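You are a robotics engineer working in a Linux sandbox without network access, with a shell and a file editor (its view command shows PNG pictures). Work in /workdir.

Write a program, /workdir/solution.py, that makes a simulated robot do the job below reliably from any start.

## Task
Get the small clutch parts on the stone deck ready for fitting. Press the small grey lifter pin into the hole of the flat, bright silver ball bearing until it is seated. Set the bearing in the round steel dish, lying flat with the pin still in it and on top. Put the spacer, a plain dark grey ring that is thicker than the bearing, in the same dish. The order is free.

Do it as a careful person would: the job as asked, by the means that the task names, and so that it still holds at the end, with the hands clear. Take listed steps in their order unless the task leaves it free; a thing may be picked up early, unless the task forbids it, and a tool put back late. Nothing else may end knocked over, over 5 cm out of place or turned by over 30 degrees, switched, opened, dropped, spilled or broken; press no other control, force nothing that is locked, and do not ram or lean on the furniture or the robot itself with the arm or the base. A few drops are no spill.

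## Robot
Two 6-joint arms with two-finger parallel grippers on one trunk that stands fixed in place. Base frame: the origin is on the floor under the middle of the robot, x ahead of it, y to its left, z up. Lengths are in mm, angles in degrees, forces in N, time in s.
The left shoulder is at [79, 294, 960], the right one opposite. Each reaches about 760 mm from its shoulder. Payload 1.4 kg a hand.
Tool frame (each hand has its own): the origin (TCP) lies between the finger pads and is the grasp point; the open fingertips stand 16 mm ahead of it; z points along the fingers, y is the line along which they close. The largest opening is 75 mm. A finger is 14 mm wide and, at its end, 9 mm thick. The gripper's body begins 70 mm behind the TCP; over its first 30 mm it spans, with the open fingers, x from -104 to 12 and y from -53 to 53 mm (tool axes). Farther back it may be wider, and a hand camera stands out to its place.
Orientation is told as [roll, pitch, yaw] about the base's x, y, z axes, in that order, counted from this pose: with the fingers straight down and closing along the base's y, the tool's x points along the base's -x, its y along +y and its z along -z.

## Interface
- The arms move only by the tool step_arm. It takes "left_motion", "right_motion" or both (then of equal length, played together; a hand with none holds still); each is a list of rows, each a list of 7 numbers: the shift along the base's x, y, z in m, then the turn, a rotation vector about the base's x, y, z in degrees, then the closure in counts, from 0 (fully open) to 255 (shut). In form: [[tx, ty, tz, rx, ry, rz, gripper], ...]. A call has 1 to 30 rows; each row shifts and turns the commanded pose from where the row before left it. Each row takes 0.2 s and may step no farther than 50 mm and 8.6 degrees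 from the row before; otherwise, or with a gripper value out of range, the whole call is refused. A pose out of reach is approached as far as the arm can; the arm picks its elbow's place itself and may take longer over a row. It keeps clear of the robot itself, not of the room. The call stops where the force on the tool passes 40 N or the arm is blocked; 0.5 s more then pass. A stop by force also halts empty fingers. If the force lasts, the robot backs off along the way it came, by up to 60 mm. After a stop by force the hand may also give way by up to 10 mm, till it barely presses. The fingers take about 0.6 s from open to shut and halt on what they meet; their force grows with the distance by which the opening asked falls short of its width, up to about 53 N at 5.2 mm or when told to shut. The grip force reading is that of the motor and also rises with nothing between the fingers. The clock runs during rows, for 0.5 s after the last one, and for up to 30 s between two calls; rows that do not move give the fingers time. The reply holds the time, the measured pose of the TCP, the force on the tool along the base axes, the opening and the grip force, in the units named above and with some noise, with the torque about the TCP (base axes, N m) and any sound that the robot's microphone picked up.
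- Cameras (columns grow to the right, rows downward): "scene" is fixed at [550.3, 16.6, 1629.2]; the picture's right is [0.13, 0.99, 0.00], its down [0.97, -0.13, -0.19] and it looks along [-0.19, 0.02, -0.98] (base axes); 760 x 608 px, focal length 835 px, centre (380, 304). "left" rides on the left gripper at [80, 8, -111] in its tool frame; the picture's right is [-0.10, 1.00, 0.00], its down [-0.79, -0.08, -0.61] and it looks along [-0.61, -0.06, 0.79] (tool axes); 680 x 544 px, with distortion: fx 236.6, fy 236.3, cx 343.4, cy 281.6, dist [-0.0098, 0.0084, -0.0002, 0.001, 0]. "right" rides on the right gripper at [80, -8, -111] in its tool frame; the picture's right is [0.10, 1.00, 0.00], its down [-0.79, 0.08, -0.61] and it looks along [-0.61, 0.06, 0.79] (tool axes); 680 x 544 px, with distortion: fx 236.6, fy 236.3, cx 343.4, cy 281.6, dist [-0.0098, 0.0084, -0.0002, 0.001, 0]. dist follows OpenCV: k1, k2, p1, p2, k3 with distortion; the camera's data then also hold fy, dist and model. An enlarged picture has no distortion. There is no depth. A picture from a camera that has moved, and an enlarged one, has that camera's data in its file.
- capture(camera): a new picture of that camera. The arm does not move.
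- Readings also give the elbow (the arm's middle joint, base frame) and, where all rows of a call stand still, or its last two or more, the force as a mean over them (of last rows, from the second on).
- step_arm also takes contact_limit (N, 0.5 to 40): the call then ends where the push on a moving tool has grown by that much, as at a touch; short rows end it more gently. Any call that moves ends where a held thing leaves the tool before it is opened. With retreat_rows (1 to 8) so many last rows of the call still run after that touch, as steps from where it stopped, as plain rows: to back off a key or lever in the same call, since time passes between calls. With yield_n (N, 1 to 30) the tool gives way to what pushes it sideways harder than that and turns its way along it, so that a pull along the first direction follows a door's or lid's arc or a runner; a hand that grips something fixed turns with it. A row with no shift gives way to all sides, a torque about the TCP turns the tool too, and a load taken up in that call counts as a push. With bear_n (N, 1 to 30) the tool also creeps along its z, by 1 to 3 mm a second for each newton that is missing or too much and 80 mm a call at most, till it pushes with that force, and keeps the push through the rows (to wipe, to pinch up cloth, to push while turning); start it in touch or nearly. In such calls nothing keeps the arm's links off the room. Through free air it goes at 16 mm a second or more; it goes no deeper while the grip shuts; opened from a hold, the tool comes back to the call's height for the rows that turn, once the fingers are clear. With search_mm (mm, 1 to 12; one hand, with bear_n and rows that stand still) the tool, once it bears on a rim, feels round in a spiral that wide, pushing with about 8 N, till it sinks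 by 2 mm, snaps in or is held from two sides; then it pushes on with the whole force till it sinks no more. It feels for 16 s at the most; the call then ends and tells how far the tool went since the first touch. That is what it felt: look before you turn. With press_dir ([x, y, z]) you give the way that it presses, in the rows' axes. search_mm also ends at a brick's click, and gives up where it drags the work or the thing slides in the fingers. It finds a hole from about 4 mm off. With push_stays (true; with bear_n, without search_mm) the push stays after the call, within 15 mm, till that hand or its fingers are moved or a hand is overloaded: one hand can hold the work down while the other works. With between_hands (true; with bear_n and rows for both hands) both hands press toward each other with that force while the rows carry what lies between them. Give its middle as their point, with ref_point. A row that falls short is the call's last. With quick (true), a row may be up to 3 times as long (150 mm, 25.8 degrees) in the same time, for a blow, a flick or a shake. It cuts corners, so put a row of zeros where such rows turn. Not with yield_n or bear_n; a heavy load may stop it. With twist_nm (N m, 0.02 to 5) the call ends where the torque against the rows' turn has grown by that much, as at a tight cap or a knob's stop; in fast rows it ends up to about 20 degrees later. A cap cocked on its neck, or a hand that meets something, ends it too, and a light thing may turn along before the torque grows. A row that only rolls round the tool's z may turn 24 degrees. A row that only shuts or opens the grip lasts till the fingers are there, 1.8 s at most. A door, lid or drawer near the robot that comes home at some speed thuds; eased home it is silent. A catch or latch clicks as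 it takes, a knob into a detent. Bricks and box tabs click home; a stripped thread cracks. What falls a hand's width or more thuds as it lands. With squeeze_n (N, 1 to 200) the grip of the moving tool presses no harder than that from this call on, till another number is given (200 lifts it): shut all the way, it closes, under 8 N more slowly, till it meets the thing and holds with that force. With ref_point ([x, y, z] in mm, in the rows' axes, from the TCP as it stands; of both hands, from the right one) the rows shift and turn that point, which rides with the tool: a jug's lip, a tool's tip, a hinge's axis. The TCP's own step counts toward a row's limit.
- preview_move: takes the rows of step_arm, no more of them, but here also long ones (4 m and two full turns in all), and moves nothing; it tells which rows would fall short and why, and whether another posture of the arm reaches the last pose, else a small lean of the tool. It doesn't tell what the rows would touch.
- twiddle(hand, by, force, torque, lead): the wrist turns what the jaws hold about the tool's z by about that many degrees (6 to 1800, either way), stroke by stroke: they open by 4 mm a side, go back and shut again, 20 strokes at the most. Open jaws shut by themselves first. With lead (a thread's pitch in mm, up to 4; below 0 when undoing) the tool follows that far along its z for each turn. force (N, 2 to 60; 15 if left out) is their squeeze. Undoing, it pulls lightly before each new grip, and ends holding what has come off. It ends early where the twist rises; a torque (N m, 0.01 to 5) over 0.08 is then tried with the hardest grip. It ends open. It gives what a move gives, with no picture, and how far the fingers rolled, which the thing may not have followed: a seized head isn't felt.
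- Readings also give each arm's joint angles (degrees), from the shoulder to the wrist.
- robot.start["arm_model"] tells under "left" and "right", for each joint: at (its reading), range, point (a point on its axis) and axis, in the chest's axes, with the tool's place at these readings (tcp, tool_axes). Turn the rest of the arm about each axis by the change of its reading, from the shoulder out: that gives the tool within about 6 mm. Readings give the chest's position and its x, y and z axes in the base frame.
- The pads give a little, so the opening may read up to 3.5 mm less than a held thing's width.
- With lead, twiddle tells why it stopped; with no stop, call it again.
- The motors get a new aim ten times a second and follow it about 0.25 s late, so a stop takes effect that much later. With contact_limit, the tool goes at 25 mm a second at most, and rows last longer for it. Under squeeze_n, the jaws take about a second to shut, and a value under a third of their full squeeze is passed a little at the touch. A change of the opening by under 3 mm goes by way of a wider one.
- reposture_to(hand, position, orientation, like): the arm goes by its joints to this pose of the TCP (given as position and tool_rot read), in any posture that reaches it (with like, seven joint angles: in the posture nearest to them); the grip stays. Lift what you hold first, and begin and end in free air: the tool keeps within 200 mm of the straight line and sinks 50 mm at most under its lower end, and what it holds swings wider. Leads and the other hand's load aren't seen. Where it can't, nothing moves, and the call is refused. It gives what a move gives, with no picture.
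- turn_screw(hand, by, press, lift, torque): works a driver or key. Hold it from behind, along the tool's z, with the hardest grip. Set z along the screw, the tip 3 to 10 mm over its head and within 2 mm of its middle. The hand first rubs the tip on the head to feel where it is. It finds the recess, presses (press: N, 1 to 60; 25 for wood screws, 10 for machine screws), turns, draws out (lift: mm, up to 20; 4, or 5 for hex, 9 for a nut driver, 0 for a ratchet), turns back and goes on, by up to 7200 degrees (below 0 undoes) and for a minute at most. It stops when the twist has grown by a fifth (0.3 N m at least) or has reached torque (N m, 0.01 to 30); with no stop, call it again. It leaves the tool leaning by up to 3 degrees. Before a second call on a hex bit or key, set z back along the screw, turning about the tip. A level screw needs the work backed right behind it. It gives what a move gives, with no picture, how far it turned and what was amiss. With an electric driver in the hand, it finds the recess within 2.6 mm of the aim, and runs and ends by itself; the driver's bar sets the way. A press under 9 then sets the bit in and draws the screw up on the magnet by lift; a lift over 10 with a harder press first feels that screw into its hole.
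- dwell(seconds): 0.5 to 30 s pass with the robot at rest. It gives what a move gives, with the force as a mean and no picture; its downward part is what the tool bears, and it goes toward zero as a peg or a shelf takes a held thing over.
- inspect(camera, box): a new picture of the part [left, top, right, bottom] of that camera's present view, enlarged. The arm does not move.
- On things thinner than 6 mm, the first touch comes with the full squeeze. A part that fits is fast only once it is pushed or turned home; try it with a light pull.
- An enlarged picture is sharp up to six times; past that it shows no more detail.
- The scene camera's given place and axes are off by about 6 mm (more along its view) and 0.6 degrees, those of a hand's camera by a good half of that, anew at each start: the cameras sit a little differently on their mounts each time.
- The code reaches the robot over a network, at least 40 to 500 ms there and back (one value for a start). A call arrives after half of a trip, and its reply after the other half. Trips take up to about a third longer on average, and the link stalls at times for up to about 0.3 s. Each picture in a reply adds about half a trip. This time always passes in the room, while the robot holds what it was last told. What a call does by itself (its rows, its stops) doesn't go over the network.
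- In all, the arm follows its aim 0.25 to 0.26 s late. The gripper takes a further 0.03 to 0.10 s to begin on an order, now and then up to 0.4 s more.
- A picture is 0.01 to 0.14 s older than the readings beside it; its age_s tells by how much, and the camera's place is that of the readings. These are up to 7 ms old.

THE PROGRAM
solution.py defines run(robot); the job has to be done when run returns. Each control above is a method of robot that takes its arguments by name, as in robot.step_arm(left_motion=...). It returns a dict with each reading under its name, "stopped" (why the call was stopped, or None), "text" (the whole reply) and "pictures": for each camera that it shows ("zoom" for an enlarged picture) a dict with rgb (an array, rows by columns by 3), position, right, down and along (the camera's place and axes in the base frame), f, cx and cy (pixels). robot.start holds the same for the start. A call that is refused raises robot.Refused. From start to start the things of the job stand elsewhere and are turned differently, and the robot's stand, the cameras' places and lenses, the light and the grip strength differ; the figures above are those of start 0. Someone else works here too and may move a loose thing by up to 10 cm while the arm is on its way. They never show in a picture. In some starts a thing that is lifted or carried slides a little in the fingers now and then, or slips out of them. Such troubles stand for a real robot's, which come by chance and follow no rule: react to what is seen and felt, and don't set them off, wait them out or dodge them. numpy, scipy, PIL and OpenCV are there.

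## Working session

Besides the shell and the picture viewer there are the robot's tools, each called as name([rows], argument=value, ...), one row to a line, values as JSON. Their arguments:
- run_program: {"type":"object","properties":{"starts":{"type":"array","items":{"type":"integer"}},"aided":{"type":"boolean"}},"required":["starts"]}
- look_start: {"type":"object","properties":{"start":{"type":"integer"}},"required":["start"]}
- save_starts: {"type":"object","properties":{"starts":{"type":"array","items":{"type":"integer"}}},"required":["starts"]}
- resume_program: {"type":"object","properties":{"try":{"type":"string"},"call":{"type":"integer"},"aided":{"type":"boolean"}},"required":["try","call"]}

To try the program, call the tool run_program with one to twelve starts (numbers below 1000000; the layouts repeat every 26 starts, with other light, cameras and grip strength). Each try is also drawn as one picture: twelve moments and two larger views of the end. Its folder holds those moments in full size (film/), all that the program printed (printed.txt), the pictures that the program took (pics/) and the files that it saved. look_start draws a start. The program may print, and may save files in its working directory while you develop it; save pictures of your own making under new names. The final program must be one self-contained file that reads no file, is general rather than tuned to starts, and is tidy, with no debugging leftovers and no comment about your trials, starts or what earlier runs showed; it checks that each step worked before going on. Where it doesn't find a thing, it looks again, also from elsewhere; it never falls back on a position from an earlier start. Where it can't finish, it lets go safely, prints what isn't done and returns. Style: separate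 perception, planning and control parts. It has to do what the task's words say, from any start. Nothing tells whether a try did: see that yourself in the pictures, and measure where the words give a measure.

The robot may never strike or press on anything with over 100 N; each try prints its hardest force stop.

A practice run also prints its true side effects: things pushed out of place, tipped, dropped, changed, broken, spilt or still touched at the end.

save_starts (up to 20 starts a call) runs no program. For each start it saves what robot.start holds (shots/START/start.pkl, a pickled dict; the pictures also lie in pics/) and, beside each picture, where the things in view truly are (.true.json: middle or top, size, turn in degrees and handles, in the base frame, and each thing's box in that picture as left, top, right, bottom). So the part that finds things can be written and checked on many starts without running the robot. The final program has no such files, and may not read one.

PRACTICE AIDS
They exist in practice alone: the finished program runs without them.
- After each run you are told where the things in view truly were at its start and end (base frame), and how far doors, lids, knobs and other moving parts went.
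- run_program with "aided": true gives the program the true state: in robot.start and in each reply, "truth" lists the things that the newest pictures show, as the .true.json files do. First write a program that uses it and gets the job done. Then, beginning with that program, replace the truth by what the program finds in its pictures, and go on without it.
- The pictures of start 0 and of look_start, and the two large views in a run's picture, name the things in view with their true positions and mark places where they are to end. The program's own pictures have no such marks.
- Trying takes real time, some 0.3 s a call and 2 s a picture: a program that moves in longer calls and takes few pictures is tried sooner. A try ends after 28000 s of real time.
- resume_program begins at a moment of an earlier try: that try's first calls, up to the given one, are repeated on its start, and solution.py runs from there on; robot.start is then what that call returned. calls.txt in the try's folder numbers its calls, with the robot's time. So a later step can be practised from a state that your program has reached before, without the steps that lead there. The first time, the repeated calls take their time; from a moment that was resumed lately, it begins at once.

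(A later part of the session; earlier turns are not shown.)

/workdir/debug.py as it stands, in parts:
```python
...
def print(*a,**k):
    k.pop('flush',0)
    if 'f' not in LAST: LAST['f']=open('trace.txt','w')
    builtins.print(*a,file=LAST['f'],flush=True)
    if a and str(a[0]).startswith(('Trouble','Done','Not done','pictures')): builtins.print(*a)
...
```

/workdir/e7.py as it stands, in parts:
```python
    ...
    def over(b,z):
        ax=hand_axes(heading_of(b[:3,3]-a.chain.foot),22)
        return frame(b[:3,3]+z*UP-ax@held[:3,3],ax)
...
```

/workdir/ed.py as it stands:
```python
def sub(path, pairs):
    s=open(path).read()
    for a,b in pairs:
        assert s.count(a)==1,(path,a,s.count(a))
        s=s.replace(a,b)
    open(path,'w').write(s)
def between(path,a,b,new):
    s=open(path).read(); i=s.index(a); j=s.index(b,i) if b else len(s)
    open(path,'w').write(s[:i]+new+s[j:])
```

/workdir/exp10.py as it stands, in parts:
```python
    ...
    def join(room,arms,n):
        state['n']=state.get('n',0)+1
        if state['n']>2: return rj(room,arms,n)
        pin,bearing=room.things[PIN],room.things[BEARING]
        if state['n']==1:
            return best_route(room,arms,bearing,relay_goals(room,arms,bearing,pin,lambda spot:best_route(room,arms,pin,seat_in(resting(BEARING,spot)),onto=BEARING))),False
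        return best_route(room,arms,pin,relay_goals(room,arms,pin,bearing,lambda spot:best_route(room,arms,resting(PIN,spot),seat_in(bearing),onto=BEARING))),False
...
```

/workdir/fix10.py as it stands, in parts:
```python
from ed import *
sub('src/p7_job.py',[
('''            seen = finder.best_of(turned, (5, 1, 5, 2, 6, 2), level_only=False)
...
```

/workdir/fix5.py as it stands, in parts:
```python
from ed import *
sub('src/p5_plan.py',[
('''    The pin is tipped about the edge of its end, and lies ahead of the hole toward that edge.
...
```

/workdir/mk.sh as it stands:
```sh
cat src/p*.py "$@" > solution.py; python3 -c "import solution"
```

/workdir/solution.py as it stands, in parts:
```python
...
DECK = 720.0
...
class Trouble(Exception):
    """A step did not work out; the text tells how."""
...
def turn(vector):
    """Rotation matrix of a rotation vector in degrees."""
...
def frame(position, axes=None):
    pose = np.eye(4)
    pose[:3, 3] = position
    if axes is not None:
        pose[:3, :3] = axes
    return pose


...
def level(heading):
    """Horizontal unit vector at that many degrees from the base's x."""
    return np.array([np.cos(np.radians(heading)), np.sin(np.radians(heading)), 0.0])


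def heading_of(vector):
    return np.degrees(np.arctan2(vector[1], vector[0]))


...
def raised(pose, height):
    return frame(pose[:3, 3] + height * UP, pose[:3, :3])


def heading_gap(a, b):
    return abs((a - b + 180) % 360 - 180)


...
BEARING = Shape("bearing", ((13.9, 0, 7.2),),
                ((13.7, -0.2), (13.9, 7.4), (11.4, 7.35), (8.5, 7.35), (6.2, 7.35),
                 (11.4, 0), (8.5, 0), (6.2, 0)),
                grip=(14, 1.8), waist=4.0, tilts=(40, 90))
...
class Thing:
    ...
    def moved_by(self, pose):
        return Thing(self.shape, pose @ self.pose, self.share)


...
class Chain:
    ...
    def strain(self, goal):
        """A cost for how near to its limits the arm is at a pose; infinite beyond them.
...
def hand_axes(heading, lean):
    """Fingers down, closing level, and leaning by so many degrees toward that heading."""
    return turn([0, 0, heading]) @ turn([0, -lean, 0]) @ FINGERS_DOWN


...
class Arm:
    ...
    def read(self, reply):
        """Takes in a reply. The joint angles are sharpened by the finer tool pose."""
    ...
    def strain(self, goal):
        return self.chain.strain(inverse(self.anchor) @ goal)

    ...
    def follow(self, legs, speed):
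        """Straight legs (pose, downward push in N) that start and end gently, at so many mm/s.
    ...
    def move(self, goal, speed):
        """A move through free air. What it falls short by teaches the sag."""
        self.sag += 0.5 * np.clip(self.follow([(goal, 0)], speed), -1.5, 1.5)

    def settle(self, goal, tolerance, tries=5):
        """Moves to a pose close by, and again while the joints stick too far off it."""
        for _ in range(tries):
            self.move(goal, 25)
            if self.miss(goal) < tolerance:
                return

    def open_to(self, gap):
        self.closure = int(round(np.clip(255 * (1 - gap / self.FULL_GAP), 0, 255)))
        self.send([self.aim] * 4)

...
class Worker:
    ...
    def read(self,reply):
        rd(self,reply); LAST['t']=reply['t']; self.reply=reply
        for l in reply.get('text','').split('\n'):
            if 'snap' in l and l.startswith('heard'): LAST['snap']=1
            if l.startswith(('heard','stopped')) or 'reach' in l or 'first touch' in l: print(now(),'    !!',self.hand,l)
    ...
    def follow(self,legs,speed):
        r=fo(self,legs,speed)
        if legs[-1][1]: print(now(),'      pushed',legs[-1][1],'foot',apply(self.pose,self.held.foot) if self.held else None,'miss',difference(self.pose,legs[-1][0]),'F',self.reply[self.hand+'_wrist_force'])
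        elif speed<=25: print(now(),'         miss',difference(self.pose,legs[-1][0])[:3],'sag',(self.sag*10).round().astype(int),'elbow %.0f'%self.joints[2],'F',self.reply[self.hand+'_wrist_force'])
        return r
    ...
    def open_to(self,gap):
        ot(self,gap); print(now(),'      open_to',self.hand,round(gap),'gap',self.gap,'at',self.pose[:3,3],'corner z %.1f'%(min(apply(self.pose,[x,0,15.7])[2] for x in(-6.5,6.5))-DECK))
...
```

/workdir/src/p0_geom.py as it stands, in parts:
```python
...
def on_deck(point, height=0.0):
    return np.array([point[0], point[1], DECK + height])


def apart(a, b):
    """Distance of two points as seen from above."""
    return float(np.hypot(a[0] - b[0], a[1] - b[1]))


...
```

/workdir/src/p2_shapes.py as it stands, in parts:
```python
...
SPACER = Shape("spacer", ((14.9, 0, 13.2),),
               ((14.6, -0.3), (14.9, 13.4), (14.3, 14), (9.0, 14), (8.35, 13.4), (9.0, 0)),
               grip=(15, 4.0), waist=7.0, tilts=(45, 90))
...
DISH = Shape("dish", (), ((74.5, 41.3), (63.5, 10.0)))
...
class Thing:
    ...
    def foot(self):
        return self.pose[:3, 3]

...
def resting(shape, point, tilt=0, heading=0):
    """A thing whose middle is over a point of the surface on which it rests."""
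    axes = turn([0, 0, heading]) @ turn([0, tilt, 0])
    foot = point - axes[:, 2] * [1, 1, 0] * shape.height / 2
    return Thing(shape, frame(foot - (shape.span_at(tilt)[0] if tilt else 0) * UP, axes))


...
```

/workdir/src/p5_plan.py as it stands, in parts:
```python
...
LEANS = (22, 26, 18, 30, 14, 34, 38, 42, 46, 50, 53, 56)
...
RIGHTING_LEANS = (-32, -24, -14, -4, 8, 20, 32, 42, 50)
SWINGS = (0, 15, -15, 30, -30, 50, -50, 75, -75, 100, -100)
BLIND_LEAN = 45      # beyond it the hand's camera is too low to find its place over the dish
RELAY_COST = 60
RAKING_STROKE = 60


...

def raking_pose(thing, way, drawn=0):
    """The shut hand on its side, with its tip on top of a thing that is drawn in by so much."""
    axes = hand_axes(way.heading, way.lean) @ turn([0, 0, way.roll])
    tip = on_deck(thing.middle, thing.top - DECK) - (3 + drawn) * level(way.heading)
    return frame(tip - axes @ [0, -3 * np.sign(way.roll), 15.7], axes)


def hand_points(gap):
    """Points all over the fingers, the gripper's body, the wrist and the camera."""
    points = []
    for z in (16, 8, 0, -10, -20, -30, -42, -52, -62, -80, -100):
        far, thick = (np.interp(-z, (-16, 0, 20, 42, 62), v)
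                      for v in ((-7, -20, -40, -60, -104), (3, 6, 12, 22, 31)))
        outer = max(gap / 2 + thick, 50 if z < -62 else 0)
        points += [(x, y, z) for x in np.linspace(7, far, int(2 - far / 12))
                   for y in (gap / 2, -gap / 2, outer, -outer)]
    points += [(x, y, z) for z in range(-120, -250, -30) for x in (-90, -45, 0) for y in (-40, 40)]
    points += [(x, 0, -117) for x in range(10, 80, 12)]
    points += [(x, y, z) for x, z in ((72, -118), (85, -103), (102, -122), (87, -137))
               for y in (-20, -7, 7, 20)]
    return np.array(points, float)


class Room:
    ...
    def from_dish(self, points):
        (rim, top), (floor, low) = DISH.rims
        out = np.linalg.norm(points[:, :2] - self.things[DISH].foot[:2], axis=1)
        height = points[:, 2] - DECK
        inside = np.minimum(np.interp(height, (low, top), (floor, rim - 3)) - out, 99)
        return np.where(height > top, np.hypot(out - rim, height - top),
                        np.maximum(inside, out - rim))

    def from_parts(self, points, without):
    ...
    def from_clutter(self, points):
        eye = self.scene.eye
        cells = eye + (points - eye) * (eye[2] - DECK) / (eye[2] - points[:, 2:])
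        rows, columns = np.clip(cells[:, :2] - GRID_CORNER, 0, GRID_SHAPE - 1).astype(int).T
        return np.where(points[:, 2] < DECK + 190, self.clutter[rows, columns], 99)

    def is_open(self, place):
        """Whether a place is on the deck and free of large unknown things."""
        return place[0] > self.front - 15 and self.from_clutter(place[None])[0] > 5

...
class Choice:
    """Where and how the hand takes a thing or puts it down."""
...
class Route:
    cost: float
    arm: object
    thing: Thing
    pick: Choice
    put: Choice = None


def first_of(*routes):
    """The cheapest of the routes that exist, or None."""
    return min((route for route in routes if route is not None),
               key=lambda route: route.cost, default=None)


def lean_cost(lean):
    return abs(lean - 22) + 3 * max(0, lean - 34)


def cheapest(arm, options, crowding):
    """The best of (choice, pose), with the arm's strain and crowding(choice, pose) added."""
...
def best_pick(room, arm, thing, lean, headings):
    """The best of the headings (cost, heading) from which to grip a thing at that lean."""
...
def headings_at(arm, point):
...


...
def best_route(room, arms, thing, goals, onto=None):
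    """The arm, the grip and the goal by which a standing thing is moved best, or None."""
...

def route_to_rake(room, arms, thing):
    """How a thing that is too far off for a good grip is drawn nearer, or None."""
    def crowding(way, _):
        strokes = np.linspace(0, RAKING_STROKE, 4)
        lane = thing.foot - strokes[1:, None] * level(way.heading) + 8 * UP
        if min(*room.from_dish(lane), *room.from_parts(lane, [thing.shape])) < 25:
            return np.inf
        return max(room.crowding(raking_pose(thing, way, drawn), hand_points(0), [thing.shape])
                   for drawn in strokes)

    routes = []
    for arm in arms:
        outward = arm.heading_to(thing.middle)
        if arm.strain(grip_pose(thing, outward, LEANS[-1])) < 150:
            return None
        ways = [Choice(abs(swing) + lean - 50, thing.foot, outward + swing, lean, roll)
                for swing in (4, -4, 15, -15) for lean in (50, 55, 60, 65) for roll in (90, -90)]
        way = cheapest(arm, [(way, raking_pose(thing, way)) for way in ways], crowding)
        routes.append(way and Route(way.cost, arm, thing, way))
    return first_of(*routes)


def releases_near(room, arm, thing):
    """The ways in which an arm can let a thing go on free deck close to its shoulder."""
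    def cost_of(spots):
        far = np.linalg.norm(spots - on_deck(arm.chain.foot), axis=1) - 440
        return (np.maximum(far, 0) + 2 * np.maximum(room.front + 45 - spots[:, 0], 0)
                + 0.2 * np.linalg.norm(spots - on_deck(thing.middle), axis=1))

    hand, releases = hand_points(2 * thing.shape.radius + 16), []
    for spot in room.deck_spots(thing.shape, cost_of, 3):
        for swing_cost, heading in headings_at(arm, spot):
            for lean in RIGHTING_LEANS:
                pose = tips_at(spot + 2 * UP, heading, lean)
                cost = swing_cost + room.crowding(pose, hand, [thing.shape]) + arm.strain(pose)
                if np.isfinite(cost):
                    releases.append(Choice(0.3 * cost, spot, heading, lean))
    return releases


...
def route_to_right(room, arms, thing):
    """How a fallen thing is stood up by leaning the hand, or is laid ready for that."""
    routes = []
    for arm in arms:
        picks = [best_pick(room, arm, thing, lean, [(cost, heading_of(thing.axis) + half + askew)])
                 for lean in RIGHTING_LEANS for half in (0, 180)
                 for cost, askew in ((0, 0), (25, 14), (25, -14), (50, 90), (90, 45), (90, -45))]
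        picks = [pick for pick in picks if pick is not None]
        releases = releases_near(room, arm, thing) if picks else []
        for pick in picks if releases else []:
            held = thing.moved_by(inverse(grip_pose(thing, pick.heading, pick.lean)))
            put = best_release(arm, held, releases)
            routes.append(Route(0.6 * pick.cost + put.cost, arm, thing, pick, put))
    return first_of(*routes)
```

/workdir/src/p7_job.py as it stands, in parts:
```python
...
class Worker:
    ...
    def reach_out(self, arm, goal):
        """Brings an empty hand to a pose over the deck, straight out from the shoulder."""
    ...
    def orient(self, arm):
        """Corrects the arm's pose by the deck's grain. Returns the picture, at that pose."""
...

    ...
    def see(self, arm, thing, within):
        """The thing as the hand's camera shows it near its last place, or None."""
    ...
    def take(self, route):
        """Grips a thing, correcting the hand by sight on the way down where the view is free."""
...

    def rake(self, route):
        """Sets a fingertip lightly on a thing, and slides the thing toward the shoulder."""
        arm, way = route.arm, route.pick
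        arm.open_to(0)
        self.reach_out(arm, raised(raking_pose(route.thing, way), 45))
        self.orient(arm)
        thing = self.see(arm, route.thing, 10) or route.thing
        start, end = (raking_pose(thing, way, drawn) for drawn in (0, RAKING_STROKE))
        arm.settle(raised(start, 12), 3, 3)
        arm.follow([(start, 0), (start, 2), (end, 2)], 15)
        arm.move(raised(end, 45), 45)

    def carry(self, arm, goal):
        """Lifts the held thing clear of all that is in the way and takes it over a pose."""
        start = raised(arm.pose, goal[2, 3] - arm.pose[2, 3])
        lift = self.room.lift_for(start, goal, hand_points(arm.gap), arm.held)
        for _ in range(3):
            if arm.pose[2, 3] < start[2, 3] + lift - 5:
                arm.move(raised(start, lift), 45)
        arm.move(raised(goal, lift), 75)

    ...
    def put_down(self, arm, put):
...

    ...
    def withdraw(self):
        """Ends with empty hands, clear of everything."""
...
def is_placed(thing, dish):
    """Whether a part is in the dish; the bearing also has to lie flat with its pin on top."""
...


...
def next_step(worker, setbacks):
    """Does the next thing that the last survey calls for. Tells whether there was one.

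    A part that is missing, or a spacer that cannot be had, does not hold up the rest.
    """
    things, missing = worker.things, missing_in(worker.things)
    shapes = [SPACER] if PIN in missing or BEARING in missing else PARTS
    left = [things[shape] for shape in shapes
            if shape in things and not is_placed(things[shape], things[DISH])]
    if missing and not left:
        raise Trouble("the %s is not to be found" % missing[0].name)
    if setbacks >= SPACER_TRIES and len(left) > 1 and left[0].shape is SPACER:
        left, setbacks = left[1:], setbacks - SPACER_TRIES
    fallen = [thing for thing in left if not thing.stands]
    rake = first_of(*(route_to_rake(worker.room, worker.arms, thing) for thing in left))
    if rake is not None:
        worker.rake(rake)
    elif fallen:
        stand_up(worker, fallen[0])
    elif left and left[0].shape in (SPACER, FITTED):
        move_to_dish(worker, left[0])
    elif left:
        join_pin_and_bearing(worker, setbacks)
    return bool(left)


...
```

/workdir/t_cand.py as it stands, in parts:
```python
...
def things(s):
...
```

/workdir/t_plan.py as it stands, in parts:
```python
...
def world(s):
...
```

```bash
cd /workdir; grep -v "  held\|  miss" runs/040_start56/trace.txt | cut -c1-170 | awk '/ take /{p=1} p' | head -50; grep "find_dish\| take \| rake \|lower" runs/040_start4/trace.txt | cut -c1-170
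```

```text
 139.1 take R(c361 right <spacer [663.7 -20.8 719.9] t0 s0.86> [c151 [663.7 -20.8 719.9] h55 l56 r0] [c110 [500. 150. 720.] h46 lNone r0])
 149.3       open_to right 47 gap 47.0 at [ 334. -348.  946.] corner z 209.1
 159.0       fix [-0.6  2.5 -0.2 -0.1 -0.2  0.1] z 76 front 464
 159.0    see right <spacer [663.7 -20.8 719.9] t0 s0.86> 10 -> <spacer [664.5 -19.5 719.4] t0 s0.92> #14
 163.4       fix None z 36 front 464
 163.4    see right <spacer [664.5 -19.5 719.4] t0 s0.92> 5 -> <spacer [664.5 -20.5 719.4] t0 s0.84> #17
 168.5    see right <spacer [664.5 -20.5 719.4] t0 s0.84> 5 -> None #19
 171.5       shut right gap 28.5 moved [ 0.1 -0.3 -0. ] corner z 6.8
 171.5 deliver right
 178.7     !! right stopped in row 12 (right hand): the held thing left the tool; the commanded pose is now the measured one
Trouble: the right arm was stopped: stopped in row 12 (right hand): the held thing left the tool; the commanded pose is now the measured one.
 180.4       open_to right 16 gap 16.1 at [659.3 -29.5 801.6] corner z 67.4
 180.4 survey 
 187.6    find_dish  -> <dish [564.  37. 720.] t0 s0.64> 
 187.6    recognise [ 524.9 -133.6  720. ] False -> <bearing [ 527.1 -135.1  719.9] t0 s0.86> #21
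 187.6    recognise [ 760.3 -476.2  720. ] False -> <pin [ 759.1 -477.1  720. ] t0 s0.32> #22
 187.6    recognise [657.  -22.4 720. ] False -> <spacer [656.7 -23.9 719.9] t0 s0.77> #23
 187.6    recognise [ 585.5 -121.7  720. ] False -> <pin [ 585.9 -120.   720. ] t0 s0.90> #24
Trouble: the spacer is out of reach.
 187.6 survey 
 187.6    find_dish  -> <dish [564.  37. 720.] t0 s0.63> 
 187.6    recognise [ 525.9 -133.6  720. ] False -> <bearing [ 527.1 -135.1  719.9] t0 s0.88> #25
 187.6    recognise [ 760.3 -476.2  720. ] False -> <pin [ 759.2 -477.1  720. ] t0 s0.32> #26
 187.6    recognise [657.  -22.4 720. ] False -> <spacer [656.7 -23.9 719.9] t0 s0.77> #27
 187.6    recognise [ 585.5 -120.7  720. ] False -> <pin [ 585.9 -120.   720. ] t0 s0.90> #28
Trouble: the spacer is out of reach.
 187.6 survey 
 187.6    find_dish  -> <dish [564.  37. 720.] t0 s0.63> 
 187.6    recognise [ 525.9 -133.6  720. ] False -> <bearing [ 527.1 -135.1  719.9] t0 s0.87> #29
 187.6    recognise [ 760.3 -476.2  720. ] False -> <pin [ 759.1 -477.1  720. ] t0 s0.31> #30
 187.6    recognise [657.  -22.4 720. ] False -> <spacer [656.7 -23.9 719.9] t0 s0.77> #31
 187.6    recognise [ 585.5 -120.7  720. ] False -> <pin [ 585.9 -120.   720. ] t0 s0.89> #32
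 187.6    recognise [836.7 293.4 720. ] False -> <bearing with t [835.8 292.2 720. ] t0 s-0.03> #33
 187.6    recognise [458.4 -84.  720. ] False -> <bearing [470.8 -78.6 720. ] t0 s0.10> #34
 187.6    recognise [ 723.5 -230.   720. ] False -> <pin [ 723.7 -235.8  720. ] t0 s0.18> #35
 187.6    recognise [458.4  84.8 720. ] False -> <bearing [471.   87.3 720. ] t0 s0.07> #36
 187.6    recognise [ 456.4 -516.   720. ] False -> <pin [ 456.1 -498.2  720. ] t0 s0.10> #37
 187.6    recognise [772.2 161.3 720. ] False -> <bearing with t [784.9 162.1 720. ] t0 s0.14> #38
 187.6    recognise [ 818.8 -456.4  720. ] False -> <pin [ 819. -462.  720.] t0 s0.02> #39
pictures 58 real 209
  41.5    find_dish  -> <dish [570.  36. 720.] t0 s0.69> 
  41.5 rake R(c19 right <spacer [714.1  -5.9 720. ] t0 s0.95> [c19 [714.1  -5.9 720. ] h28 l55 r90] None)
  81.8    find_dish  -> <dish [570.  36. 720.] t0 s0.69> 
  81.8 rake R(c19 right <spacer [713.   -5.9 720. ] t0 s0.95> [c19 [713.   -5.9 720. ] h28 l55 r90] None)
 127.1    find_dish  -> <dish [570.  36. 720.] t0 s0.69> 
 127.1 take R(c200 right <spacer [655.7 -34.1 720. ] t0 s0.92> [c73 [655.7 -34.1 720. ] h54 l46 r0] [c68 [500. 180. 720.] h47 lNone r0])
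 198.7    lower [c68 [500. 180. 720.] h47 lNone r0]
 222.9    find_dish  -> <dish [567.  37. 720.] t0 s0.71> 
 222.9 take R(c0 left <spacer [499.6 182.4 720. ] t0 s0.93> [c0 [499.6 182.4 720. ] h-15 l22 r0] [c0 [555.   57.8 734. ] h-26 lNone r0])
 259.8    find_dish  -> <dish [567.  37. 720.] t0 s0.47> 
 259.8    lower [c0 [555.   57.8 734. ] h-26 lNone r0]
 282.6    find_dish  -> <dish [567.  37. 720.] t0 s0.71> 
```

View /workdir/runs/040_start4/film.png

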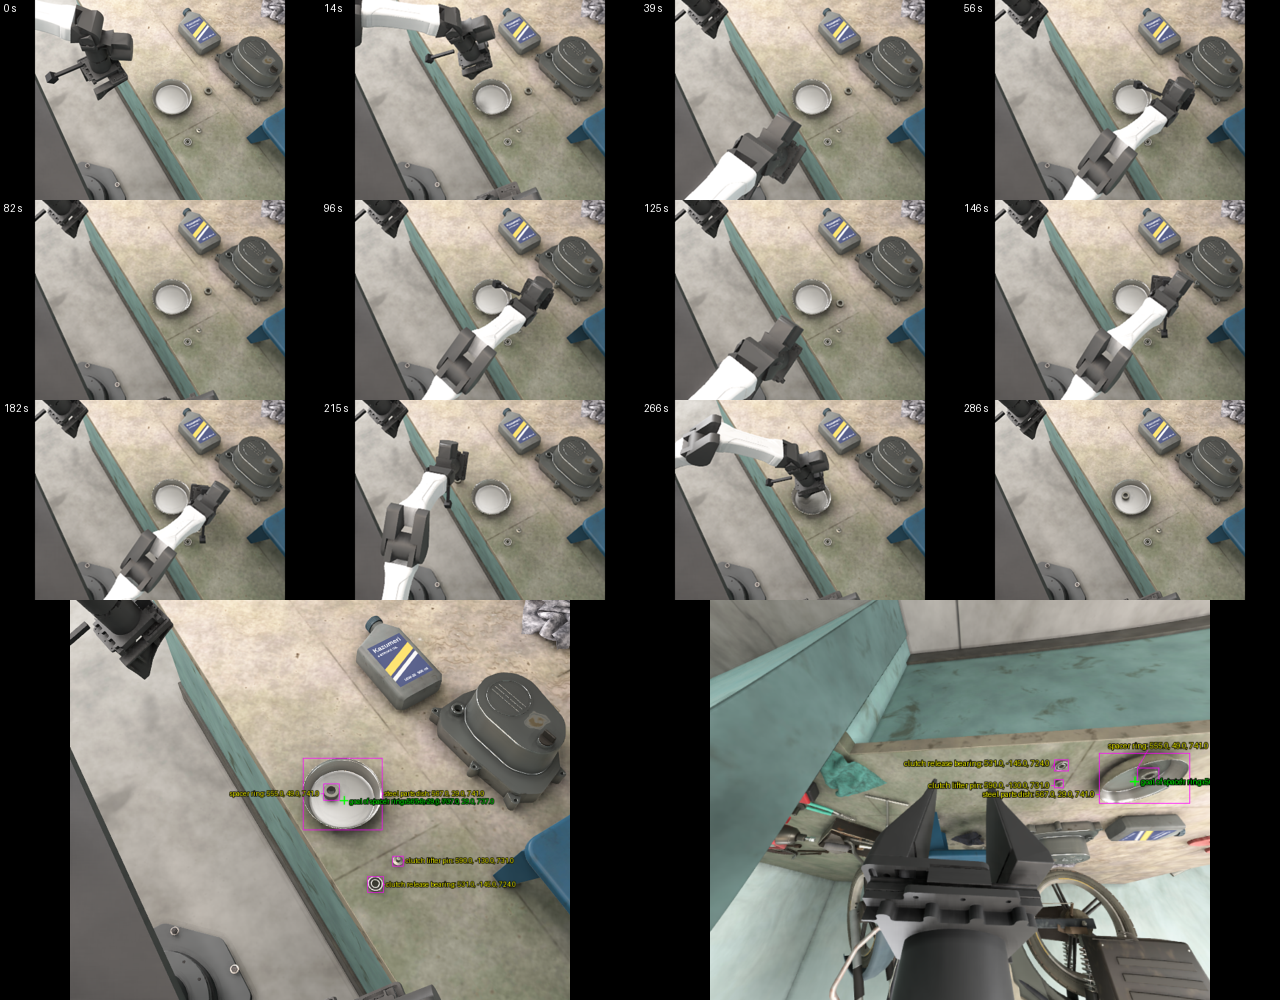

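```bash
cd /workdir; nproc; sh mk.sh; cat > t_dead.py <<'E'
from t_plan import *
from multiprocessing import Pool
def cell(a):
    s,x,y=a
    room,arms=W[s]; off=arms[0].anchor[:3,3]
    th=room.things[SPACER]=resting(SPACER,on_deck((x,y))+off)
    if apart(th.foot,room.things[DISH].foot)<80 or room.from_parts(th.foot[None],[SPACER])[0]<15 or not room.is_open(th.foot): return '   .'
    best=np.inf
    for lean in LEANS:
        for arm in arms:
            if lean_cost(lean)>best: continue
            p=best_pick(room,arm,th,lean,headings_at(arm,th.middle))
            if p: best=min(best,p.cost+0*lean_cost(lean))
    if best>int(sys.argv[2]) and len(sys.argv)>3:
        r=route_to_rake(room,arms,th)
        if r: return 'r%3d'%min(r.cost,999)
    return '   X' if best==np.inf else '%4d'%min(best,999)
W={int(s):world(int(s)) for s in sys.argv[1].split(',')}
for s in W:
    d=W[s][0].things[DISH].foot; print(s,d)
    xs=range(760,460,-20); ys=range(int(d[1])//20*20+160,int(d[1])//20*20-220,-20)
    with Pool(4) as P: R=P.map(cell,[(s,x,y) for x in xs for y in ys])
    print('    '+''.join('%5d'%y for y in ys))
    for i,x in enumerate(xs): print('%4d '%x+' '.join(R[i*len(ys):(i+1)*len(ys)]))
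E
OMP_NUM_THREADS=1 OPENBLAS_NUM_THREADS=1 timeout 560 python3 t_dead.py 4,8,6 100
```

```text
2
4 [563.  33. 720.]
      180  160  140  120  100   80   60   40   20    0  -20  -40  -60  -80 -100 -120 -140 -160 -180
 760    .    .  840    X    X    X    X    X    X    X    X    X    X    X    X    X  827  555  418
 740  102  132  137  232  378  598    X    X    X    X    X    X    X  638  421  273  136  132   99
 720   84   80   82   88   94  140  361  635    X    X  723  407  291  179  136   62   82   80   84
 700   80   80   80   80  102  143  414  628  262  527  317  111   50   63   25   32   67   80   80
 680   80   80   80   86   92    X  911    X    X    X    X  155   68    5   14    7   65   80   80
 660   66   51   80   92  134    X    X    X    X    X    X  119   57    1   10    4   65   80   80
 640   47   36   58   94    X    X    .    .    .    .    X    X   47   22    7    1   53   69   80
 620   21   13   38  120    X    .    .    .    .    .    .    X  148    9    5   31   57   58   42
 600    6    6   23    X    .    .    .    .    .    .    .    .    X   37   22    .    .   55   20
 580    0    0   20  268    .    .    .    .    .    .    .    .    X   20   51    .    .   19    6
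 560    0    0   20   58    .    .    .    .    .    .    .    .   60   20   12    6    0    6    6
 540    0    0   12   27    .    .    .    .    .    .    .    .   37   12    2    .    .    .   27
 520    0    0    4   12   49    .    .    .    .    .    .   65   12    6    3    .    .    .   12
 500    0    0    0    6    7   52    .    .    .    .   52   10    6    0    0    2    6    0    0
 480    0    0    0    0    0    4   13   43   42   16    9    0    0    0    0    0    0    0    0
8 [557. 100. 720.]
      260  240  220  200  180  160  140  120  100   80   60   40   20    0  -20  -40  -60  -80 -100
 760   96  130  179  247  341  478    X    X    X    X    X    X    X    X    X    X    X    X    X
 740   30   64    8   11   21   53  177  311  510    X    X    X    X    X    X    X    X  513  316
 720    8   10   12   35    4   20   14   24  119  182  184  374  709    X  643  311  121   53   14
 700    3    4    7   10   14   13   18   52   76   72   67   88  117  237   56   25   82   10    3
 680    0    0    2    5    9   35   39   66   70   70   72   65   74   13   14    5   12    5   14
 660    0    0    0    2    5   28   77   98  106  101   86   70   69   75    9   59    8    1   10
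 640    0    0    0    0   25   53  419    X    X    X  320   68   63   42    6   14    5   21    7
 620    0    0    0   12   59  716    X    .    .    .    X    X   62   41    5   19    3    0    5
 600    0    0    0   31  393   58    .    .    .    .    .    .    X    .    .   32   11    0    3
 580    0    0    0   34    X    .    .    .    .    .    .    .    X    .    .    .   12    0    2
 560    0    0    0   30   52    .    .    .    .    .    .    .    .    .    .    0    0    0    0
 540    0    0    0   30   51    .    .    .    .    .    .    .    .   59   11    0    0    0    0
 520    0    0    0   20   72    .    .    .    .    .    .    .   52   17    6    0    0    0    0
 500    0    0    0   12   27    .    .    .    .    .    .    .   43    6    0    0    0    0    0
 480    0    0    0    5   12   39    .    .    .    .    .   38    6    0    0    0    0    0    0
6 [565. 234. 720.]
      380  360  340  320  300  280  260  240  220  200  180  160  140  120  100   80   60   40   20
 760  257  208  346  323    .    .    .    .    .    .    .    .    .    X    X    X    .    .    .
 740   88   97   97    .    .    .    .    .    .    .    .    .    .  373  564  598    X    X    X
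 720   46   84   79   86    .    .    .    .    .    .    .    .  110   99  138  133  204  396  732
 700   52   23   63   97  129  158  173  176  164  158  142  132   91   86   86   80   87  104  137
 680   13   41   27   31  183    X    X    X    X  196  177  141  110   86   86   80   80   43   15
 660    0    6   47   72    X    X    .    .    X    X    X  182  106   72   64   61   27   13   20
 640    0    7   44    X   79    .    .    .    .    .    X    X   60   59   58   49   32   14    6
 620    0   12  142    X    .    .    .    .    .    .    .    X   63   12   12   12   13   12    3
 600    0   24  171    .    .    .    .    .    .    .    .    X   61   12    6    9    1   10    2
 580    0   21   48    .    .    .    .    .    .    .    .   56   63   12    0    0    0    0    1
 560    0    8   30   41    .    .    .    .    .    .    .  170   30    6    0    0    0    0    1
 540    0    0   24   82    .    .    .    .    .    .    .   42   25    0    0    0    0    0    1
 520    0    0   12   20    X    .    .    .    .    .   36   22    3    0    0    0    0    0    0
 500    0    0    0    6   12   38   51   75   57   39   20   12    0    0    0    0    0    0    0
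 480    0    0    0    0    0    6    1    6    6    8    6    0    0    0    0    0    0    0    0
```

```bash
cd /workdir; python3 - <<'E'
import re
from ed import sub
s=open('src/p5_plan.py').read()
a=s.index('def route_to_rake'); b=s.index('def releases_near')
s=s[:a]+'''def picks_for(room, arm, thing):
    """The grips by which an arm can take a thing: a standing one from any side."""
    if thing.stands:
        ways = [(lean, headings_at(arm, thing.middle)) for lean in LEANS]
    else:
        ways = [(lean, [(cost, heading_of(thing.axis) + half + askew)])
                for lean in RIGHTING_LEANS for half in (0, 180)
                for cost, askew in ((0, 0), (25, 14), (25, -14), (50, 90), (90, 45), (90, -45))]
    picks = [best_pick(room, arm, thing, lean, headings) for lean, headings in ways]
    return [pick for pick in picks if pick is not None]


def grip_cost(room, arms, thing):
    return min((pick.cost for arm in arms for pick in picks_for(room, arm, thing)), default=np.inf)


def best_rake(room, arm, thing, put):
    """The best way for an arm to slide a thing to a place; the hand had rather pull than push."""
    def crowding(way, _):
        poses = [raking_pose(thing, way, spot) for spot in np.linspace(way.spot, put.spot, 4)]
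        cost = max(room.crowding(pose, hand, [thing.shape]) for pose in poses)
        return cost + arm.strain(poses[-1]) if np.isfinite(cost) else cost

    hand = hand_points(0)
    ways = [Choice(cost + 0.5 * lean + 0.3 * heading_gap(heading + 180, put.heading),
                   on_deck(thing.middle), heading, lean, roll)
            for cost, heading in headings_at(arm, thing.middle)[:7] for lean, roll in RAKING_HANDS]
    way = cheapest(arm, [(way, raking_pose(thing, way, way.spot)) for way in ways], crowding)
    return way and Route(way.cost + put.cost, arm, thing, way, put)


def route_to_rake(room, arms, thing):
    """How a thing that is far off or hemmed in is slid to a better place; None if it need not be.

    Only a standing ring slides well, with the fingertip in its hole. The others may tip over.
    """
    slides_well = thing.stands and thing.shape in (SPACER, BEARING)
    worth = grip_cost(room, arms, thing) - (100 if slides_well else 1000)
    puts = []
    for heading in range(0, 360, 30) if worth > 0 else ():
        lane = on_deck(thing.middle) + np.linspace(0, 60, 5)[:, None] * level(heading)
        gaps = np.minimum(room.from_dish(lane), room.from_parts(lane, [thing.shape]))
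        if gaps[1:].min() > min(gaps[0], 25) and room.is_open(lane[-1] - [45, 0, 0]):
            cost = grip_cost(room, arms, thing.moved_by(frame(lane[-1] - lane[0])))
            puts.append(Choice(min(cost, 500), lane[-1], heading))
    puts.sort(key=lambda put: put.cost)
    route = first_of(*(best_rake(room, arm, thing, put) for put in puts[:4] for arm in arms))
    return route if route is not None and route.cost < worth else None


'''+s[b:]
a=s.index('def raking_pose'); b=s.index('def hand_points')
s=s[:a]+'''def raking_pose(thing, way, spot):
    """The shut hand with its tip on top of a thing at a spot. On its side it reaches farthest."""
    axes = hand_axes(way.heading, way.lean) @ turn([0, 0, way.roll])
    tip = axes @ ([6.5, -3, 0] * level(way.roll) + [0, 0, 15.7])
    return frame(on_deck(spot, thing.top - DECK) - 3 * level(way.heading) - tip, axes)


'''+s[b:]
open('src/p5_plan.py','w').write(s)
sub('src/p5_plan.py',[
('RAKING_STROKE = 60\n',''),
('SWINGS = (','''RAKING_HANDS = ([(lean, 0) for lean in (14, 22, 30, 38, 46)]    # lean, roll
                + [(lean, roll) for lean in (42, 50, 55, 60, 65) for roll in (90, -90)])
SWINGS = ('''),
('    put: Choice = None\n','    put: Choice\n'),
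('''        picks = [best_pick(room, arm, thing, lean, [(cost, heading_of(thing.axis) + half + askew)])
                 for lean in RIGHTING_LEANS for half in (0, 180)
                 for cost, askew in ((0, 0), (25, 14), (25, -14), (50, 90), (90, 45), (90, -45))]
        picks = [pick for pick in picks if pick is not None]
        releases =''','''        picks = picks_for(room, arm, thing)
        releases ='''),
])
s=open('src/p7_job.py').read()
a=s.index('    def rake('); b=s.index('    def carry(')
s=s[:a]+'''    def rake(self, route):
        """Sets a fingertip lightly on a thing, and slides the thing to its new place."""
        arm, way = route.arm, route.pick
        arm.open_to(0)
        self.reach_out(arm, raised(raking_pose(route.thing, way, way.spot), 45))
        self.orient(arm)
        thing = self.see(arm, route.thing, 10) or route.thing
        start, end = (raking_pose(thing, way, spot) for spot in (thing.middle, route.put.spot))
        arm.settle(raised(start, 12), 3, 3)
        arm.follow([(start, 0), (raised(start, -2), 2.5), (raised(end, -2), 2.5)], 15)
        arm.move(raised(end, 45), 45)
        if self.see(arm, thing, 8) is not None:
            raise Trouble("the %s did not slide along with the finger" % thing.shape.name)

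'''+s[b:]
open('src/p7_job.py','w').write(s)
sub('src/p7_job.py',[('''    if rake is not None:
''','''    if rake is not None and setbacks % 3 < 2:
''')])
E
sh mk.sh; awk 'length>100' solution.py;  OMP_NUM_THREADS=1 OPENBLAS_NUM_THREADS=1 timeout 570 python3 t_dead.py 4 100 r
```

```text
4 [563.  33. 720.]
      180  160  140  120  100   80   60   40   20    0  -20  -40  -60  -80 -100 -120 -140 -160 -180
 760    .    . r196 r196 r204 r212 r339 r617    X    X r576 r294 r166 r132 r139 r123 r156 r171 r193
 740  102  132  137 r128 r165 r202 r227 r640 r822 r413 r193 r 73 r 68 r 46 r102 r105  136  132   99
 720   84   80   82   88   94  140 r217 r249 r412 r128 r106 r 64 r 38 r 45  136   62   82   80   84
 700   80   80   80   80  102  143 r209 r260  262 r206 r 72  111   50   63   25   32   67   80   80
 680   80   80   80   86   92 r152 r179 r256    X r120 r 49 r 44   68    5   14    7   65   80   80
 660   66   51   80   92 r 33 r 64 r236    X    X r244 r 68  119   57    1   10    4   65   80   80
 640   47   36   58   94 r 38 r105    .    .    .    . r134 r 41   47   22    7    1   53   69   80
 620   21   13   38  120 r 66    .    .    .    .    .    . r 90 r 25    9    5   31   57   58   42
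 600    6    6   23 r 22    .    .    .    .    .    .    .    . r 24   37   22    .    .   55   20
 580    0    0   20 r 36    .    .    .    .    .    .    .    . r 50   20   51    .    .   19    6
 560    0    0   20   58    .    .    .    .    .    .    .    .   60   20   12    6    0    6    6
 540    0    0   12   27    .    .    .    .    .    .    .    .   37   12    2    .    .    .   27
 520    0    0    4   12   49    .    .    .    .    .    .   65   12    6    3    .    .    .   12
 500    0    0    0    6    7   52    .    .    .    .   52   10    6    0    0    2    6    0    0
 480    0    0    0    0    0    4   13   43   42   16    9    0    0    0    0    0    0    0    0
```

```bash
cd /workdir; python3 - <<'E'
from ed import sub
sub('src/p7_job.py',[('''    if rake is not None and setbacks % 3 < 2:
''','''    if rake is not None and setbacks != 2:    # after two setbacks an awkward grip gets its turn
''')])
E
cat > exp13.py <<'E'

_next=next_step
ST={'n':0}
def next_step(worker,setbacks):
    room,arms=worker.room,worker.arms; th=worker.things.get(SPACER); rng=np.random.default_rng()
    if ST['n']==0:
        for k in range(150):
            if k%10==0: mode=rng.random()<0.6
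            if mode: t=room.things[DISH].foot+rng.uniform(86,105)*level(rng.uniform(-80,80))
            else:
                arm=arms[rng.integers(2)]; t=on_deck(arm.chain.foot)+rng.uniform(722,742)*level(-np.sign(arm.chain.foot[1])*rng.uniform(10,24))
            t=on_deck(t)
            if room.from_clutter(t[None])[0]<30 or room.from_parts(t[None],[SPACER])[0]<30: continue
            if grip_cost(room,arms,resting(SPACER,t))<300: continue
            for h in rng.permutation(12)*30:
                s=t-55*level(h)
                if room.from_dish(np.linspace(s,t,6)).min()<9 or room.from_parts(np.linspace(s,t,6),[SPACER]).min()<30 or not room.is_open(s): continue
                if grip_cost(room,arms,resting(SPACER,s))>110: continue
                rk=first_of(*(best_rake(room,a,resting(SPACER,s),Choice(0,t,h)) for a in arms))
                if rk is None or rk.cost>250: continue
                r=best_route(room,arms,th,[(0,s)])
                if r is None or r.cost>300: continue
                print('Trouble-free test target',mode,t,'via',s); ST.update(n=1,t=t,h=h)
                worker.take(r); worker.put_down(r.arm,r.put); return True
        print('Trouble-free no target'); worker.withdraw(); raise SystemExit
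    if ST['n']==1:
        ST['n']=2
        rk=first_of(*(best_rake(room,a,th,Choice(0,ST['t'],ST['h'])) for a in arms))
        if rk: worker.rake(rk); print('test placed'); return True
    if th is not None and is_placed(th,worker.things[DISH]):
        worker.withdraw(); raise SystemExit
    return _next(worker,setbacks)
_run2=run
def run(robot):
    try: _run2(robot)
    except SystemExit: pass
E
sh mk.sh debug.py exp13.py
```

```text
(no output)
```

run_program(starts=[0,1,3,6,8,10,13,17])

```text
start 0: the program ran to its end; ended at 256 s after 120 calls; force stops 0; side effects: none; picture: runs/041_start0/film.png
truly, at the start (base frame, mm): clutch release bearing middle [460.0, -123.0, 724.0], turned -48.0 degrees; steel parts dish middle [523.0, 166.0, 741.0], turned -120.0 degrees; spacer ring middle [566.0, 5.0, 727.0], turned -31.0 degrees; clutch lifter pin middle [540.0, -130.0, 731.0], turned -90.0 degrees
truly, at the end (base frame, mm): clutch release bearing middle [460.0, -123.0, 724.0], turned -48.0 degrees; steel parts dish middle [523.0, 166.0, 741.0], turned -120.0 degrees; spacer ring middle [546.0, 164.0, 741.0], turned -16.0 degrees; clutch lifter pin middle [540.0, -130.0, 731.0], turned -90.0 degrees; rag middle [490.0, -689.0, 727.0]; low stool middle [764.0, -375.0, 800.0], turned -90.0 degrees
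Trouble-free test target False [770.7 170.4 720. ] via [723.  197.9 720. ]
Trouble: the spacer does not come down on its place.
Trouble: the spacer is not where it was.
pictures 51 real 273

start 1: the program ran to its end; ended at 334 s after 145 calls; force stops 0; side effects: none; picture: runs/041_start1/film.png
truly, at the start (base frame, mm): clutch release bearing middle [543.0, 22.0, 724.0], turned 73.0 degrees; steel parts dish middle [574.0, 180.0, 741.0], turned 59.0 degrees; spacer ring middle [641.0, -33.0, 727.0], turned 41.0 degrees; clutch lifter pin middle [540.0, -180.0, 731.0], turned -90.0 degrees
truly, at the end (base frame, mm): clutch release bearing middle [543.0, 22.0, 724.0], turned 73.0 degrees; steel parts dish middle [574.0, 180.0, 741.0], turned 59.0 degrees; spacer ring middle [599.0, 179.0, 741.0], turned 9.0 degrees; clutch lifter pin middle [540.0, -180.0, 731.0], turned -90.0 degrees; low stool middle [764.0, -425.0, 800.0], turned -90.0 degrees
Trouble-free test target True [646.5 219.3 720. ] via [619.  266.9 720. ]
pictures 67 real 367

start 3: the program ran to its end; ended at 402 s after 178 calls; force stops 0; side effects: none; picture: runs/041_start3/film.png
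truly, at the start (base frame, mm): clutch release bearing middle [568.0, -66.0, 724.0], turned 96.0 degrees; steel parts dish middle [577.0, 228.0, 741.0], turned -59.0 degrees; spacer ring middle [539.0, -2.0, 727.0], turned 40.0 degrees; rag middle [540.0, -689.0, 727.0]
truly, at the end (base frame, mm): clutch release bearing middle [568.0, -66.0, 724.0], turned 96.0 degrees; steel parts dish middle [577.0, 228.0, 741.0], turned -59.0 degrees; spacer ring middle [603.0, 228.0, 741.0], turned 85.0 degrees; clutch lifter pin middle [590.0, -130.0, 731.0], turned -90.0 degrees
Trouble-free test target False [758.7 -88.9 720. ] via [711.  -61.4 720. ]
Trouble: the spacer is not where it was.
pictures 75 real 408

start 6: the program ran to its end; ended at 328 s after 172 calls; force stops 0; side effects: none; picture: runs/041_start6/film.png
truly, at the start (base frame, mm): clutch release bearing middle [479.0, -93.0, 724.0], turned -53.0 degrees; steel parts dish middle [582.0, 243.0, 741.0], turned -54.0 degrees; spacer ring middle [656.0, 14.0, 727.0], turned 148.0 degrees; rag middle [490.0, -689.0, 727.0]
truly, at the end (base frame, mm): clutch release bearing middle [479.0, -93.0, 724.0], turned -53.0 degrees; steel parts dish middle [582.0, 243.0, 741.0], turned -54.0 degrees; spacer ring middle [584.0, 268.0, 741.0], turned 175.0 degrees; clutch lifter pin middle [540.0, -130.0, 731.0], turned -90.0 degrees; rag middle [490.0, -689.0, 727.0]
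Trouble-free test target False [729.1 -24.9 720. ] via [674.1 -24.9 720. ]
pictures 72 real 367

start 8: the program ran to its end; ended at 1426 s after 823 calls; force stops 0; side effects: none; picture: runs/041_start8/film.png
truly, at the start (base frame, mm): clutch release bearing middle [581.0, -16.0, 724.0], turned -149.0 degrees; steel parts dish middle [546.0, 98.0, 741.0], turned -89.0 degrees; spacer ring middle [654.0, 27.0, 727.0], turned 156.0 degrees; clutch lifter pin middle [590.0, -180.0, 731.0], turned -90.0 degrees
truly, at the end (base frame, mm): clutch release bearing middle [524.0, 86.0, 738.0], turned -138.0 degrees; steel parts dish middle [546.0, 98.0, 741.0], turned -89.0 degrees; spacer ring middle [641.0, 71.0, 733.0], turned -73.0 degrees; clutch lifter pin middle [524.0, 86.0, 746.0], turned -62.0 degrees
Trouble-free test target True [642.8  51.9 720. ] via [670.3  99.5 720. ]
Trouble: the fingers did not close on the spacer as they should.
Trouble: the left arm was stopped: stopped in row 12 (left hand): the held thing left the tool; the commanded pose is now the measured one.
Trouble: the spacer is not to be found.
Trouble: the spacer is not to be found.
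Trouble: the spacer is not to be found.
Trouble: the spacer is not to be found.
Trouble: the spacer is not to be found.
Not done: the spacer is not seen in the dish.
pictures 524 real 1761

start 10: the program ran to its end; ended at 388 s after 192 calls; force stops 0; side effects: none; picture: runs/041_start10/film.png
truly, at the start (base frame, mm): clutch release bearing middle [511.0, -179.0, 724.0], turned 30.0 degrees; steel parts dish middle [590.0, 119.0, 741.0], turned -71.0 degrees; spacer ring middle [535.0, -77.0, 727.0], turned -47.0 degrees; rag middle [540.0, -739.0, 727.0]
truly, at the end (base frame, mm): clutch release bearing middle [511.0, -179.0, 724.0], turned 30.0 degrees; steel parts dish middle [590.0, 119.0, 741.0], turned -71.0 degrees; spacer ring middle [619.0, 120.0, 741.0], turned -18.0 degrees; clutch lifter pin middle [590.0, -180.0, 731.0], turned -90.0 degrees
Trouble-free test target False [737.  -20.5 720. ] via [682.  -20.5 720. ]
Trouble: the spacer is not where it was.
pictures 79 real 407

start 13: the program ran to its end; ended at 562 s after 279 calls; force stops 0; side effects: none; picture: runs/041_start13/film.png
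truly, at the start (base frame, mm): clutch release bearing middle [562.0, 54.0, 724.0], turned 126.0 degrees; steel parts dish middle [555.0, 233.0, 741.0], turned -10.0 degrees; spacer ring middle [603.0, -24.0, 727.0], turned -39.0 degrees; clutch lifter pin middle [590.0, -80.0, 731.0], turned -90.0 degrees
truly, at the end (base frame, mm): clutch release bearing middle [562.0, 54.0, 724.0], turned 126.0 degrees; steel parts dish middle [555.0, 233.0, 741.0], turned -10.0 degrees; spacer ring middle [578.0, 232.0, 741.0], turned 86.0 degrees; rag middle [540.0, -639.0, 727.0]; clutch lifter pin middle [590.0, -80.0, 731.0], turned -90.0 degrees
Trouble-free test target False [726.2   8.1 720. ] via [678.6  35.6 720. ]
Trouble: the left arm was stopped: stopped in row 10 (left hand): the held thing left the tool; the commanded pose is now the measured one.
Trouble: the left arm was stopped: stopped in row 13 (left hand): the held thing left the tool; the commanded pose is now the measured one.
pictures 134 real 598

start 17: the program ran to its end; ended at 251 s after 137 calls; force stops 0; side effects: none; picture: runs/041_start17/film.png
truly, at the start (base frame, mm): clutch release bearing middle [473.0, -49.0, 724.0], turned 78.0 degrees; steel parts dish middle [561.0, 154.0, 741.0], turned 33.0 degrees; spacer ring middle [648.0, -13.0, 727.0], turned -96.0 degrees; clutch lifter pin middle [540.0, -80.0, 731.0], turned -90.0 degrees
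truly, at the end (base frame, mm): clutch release bearing middle [473.0, -49.0, 724.0], turned 78.0 degrees; steel parts dish middle [561.0, 154.0, 741.0], turned 33.0 degrees; spacer ring middle [584.0, 153.0, 741.0], turned -60.0 degrees; rag middle [490.0, -639.0, 727.0]; clutch lifter pin middle [540.0, -80.0, 731.0], turned -90.0 degrees; driver chuck middle [544.0, -730.0, 870.0], turned to 0.0 degrees (shut 0.0, open 360.0)
truly, parts that move: driver chuck turns from 0 (shut) to 360 (open) degrees: 0 at the start, 0 to 0 on the way, 0 at the end
Trouble-free test target True [636.4 220.7 720. ] via [663.9 268.3 720. ]
pictures 62 real 290
```

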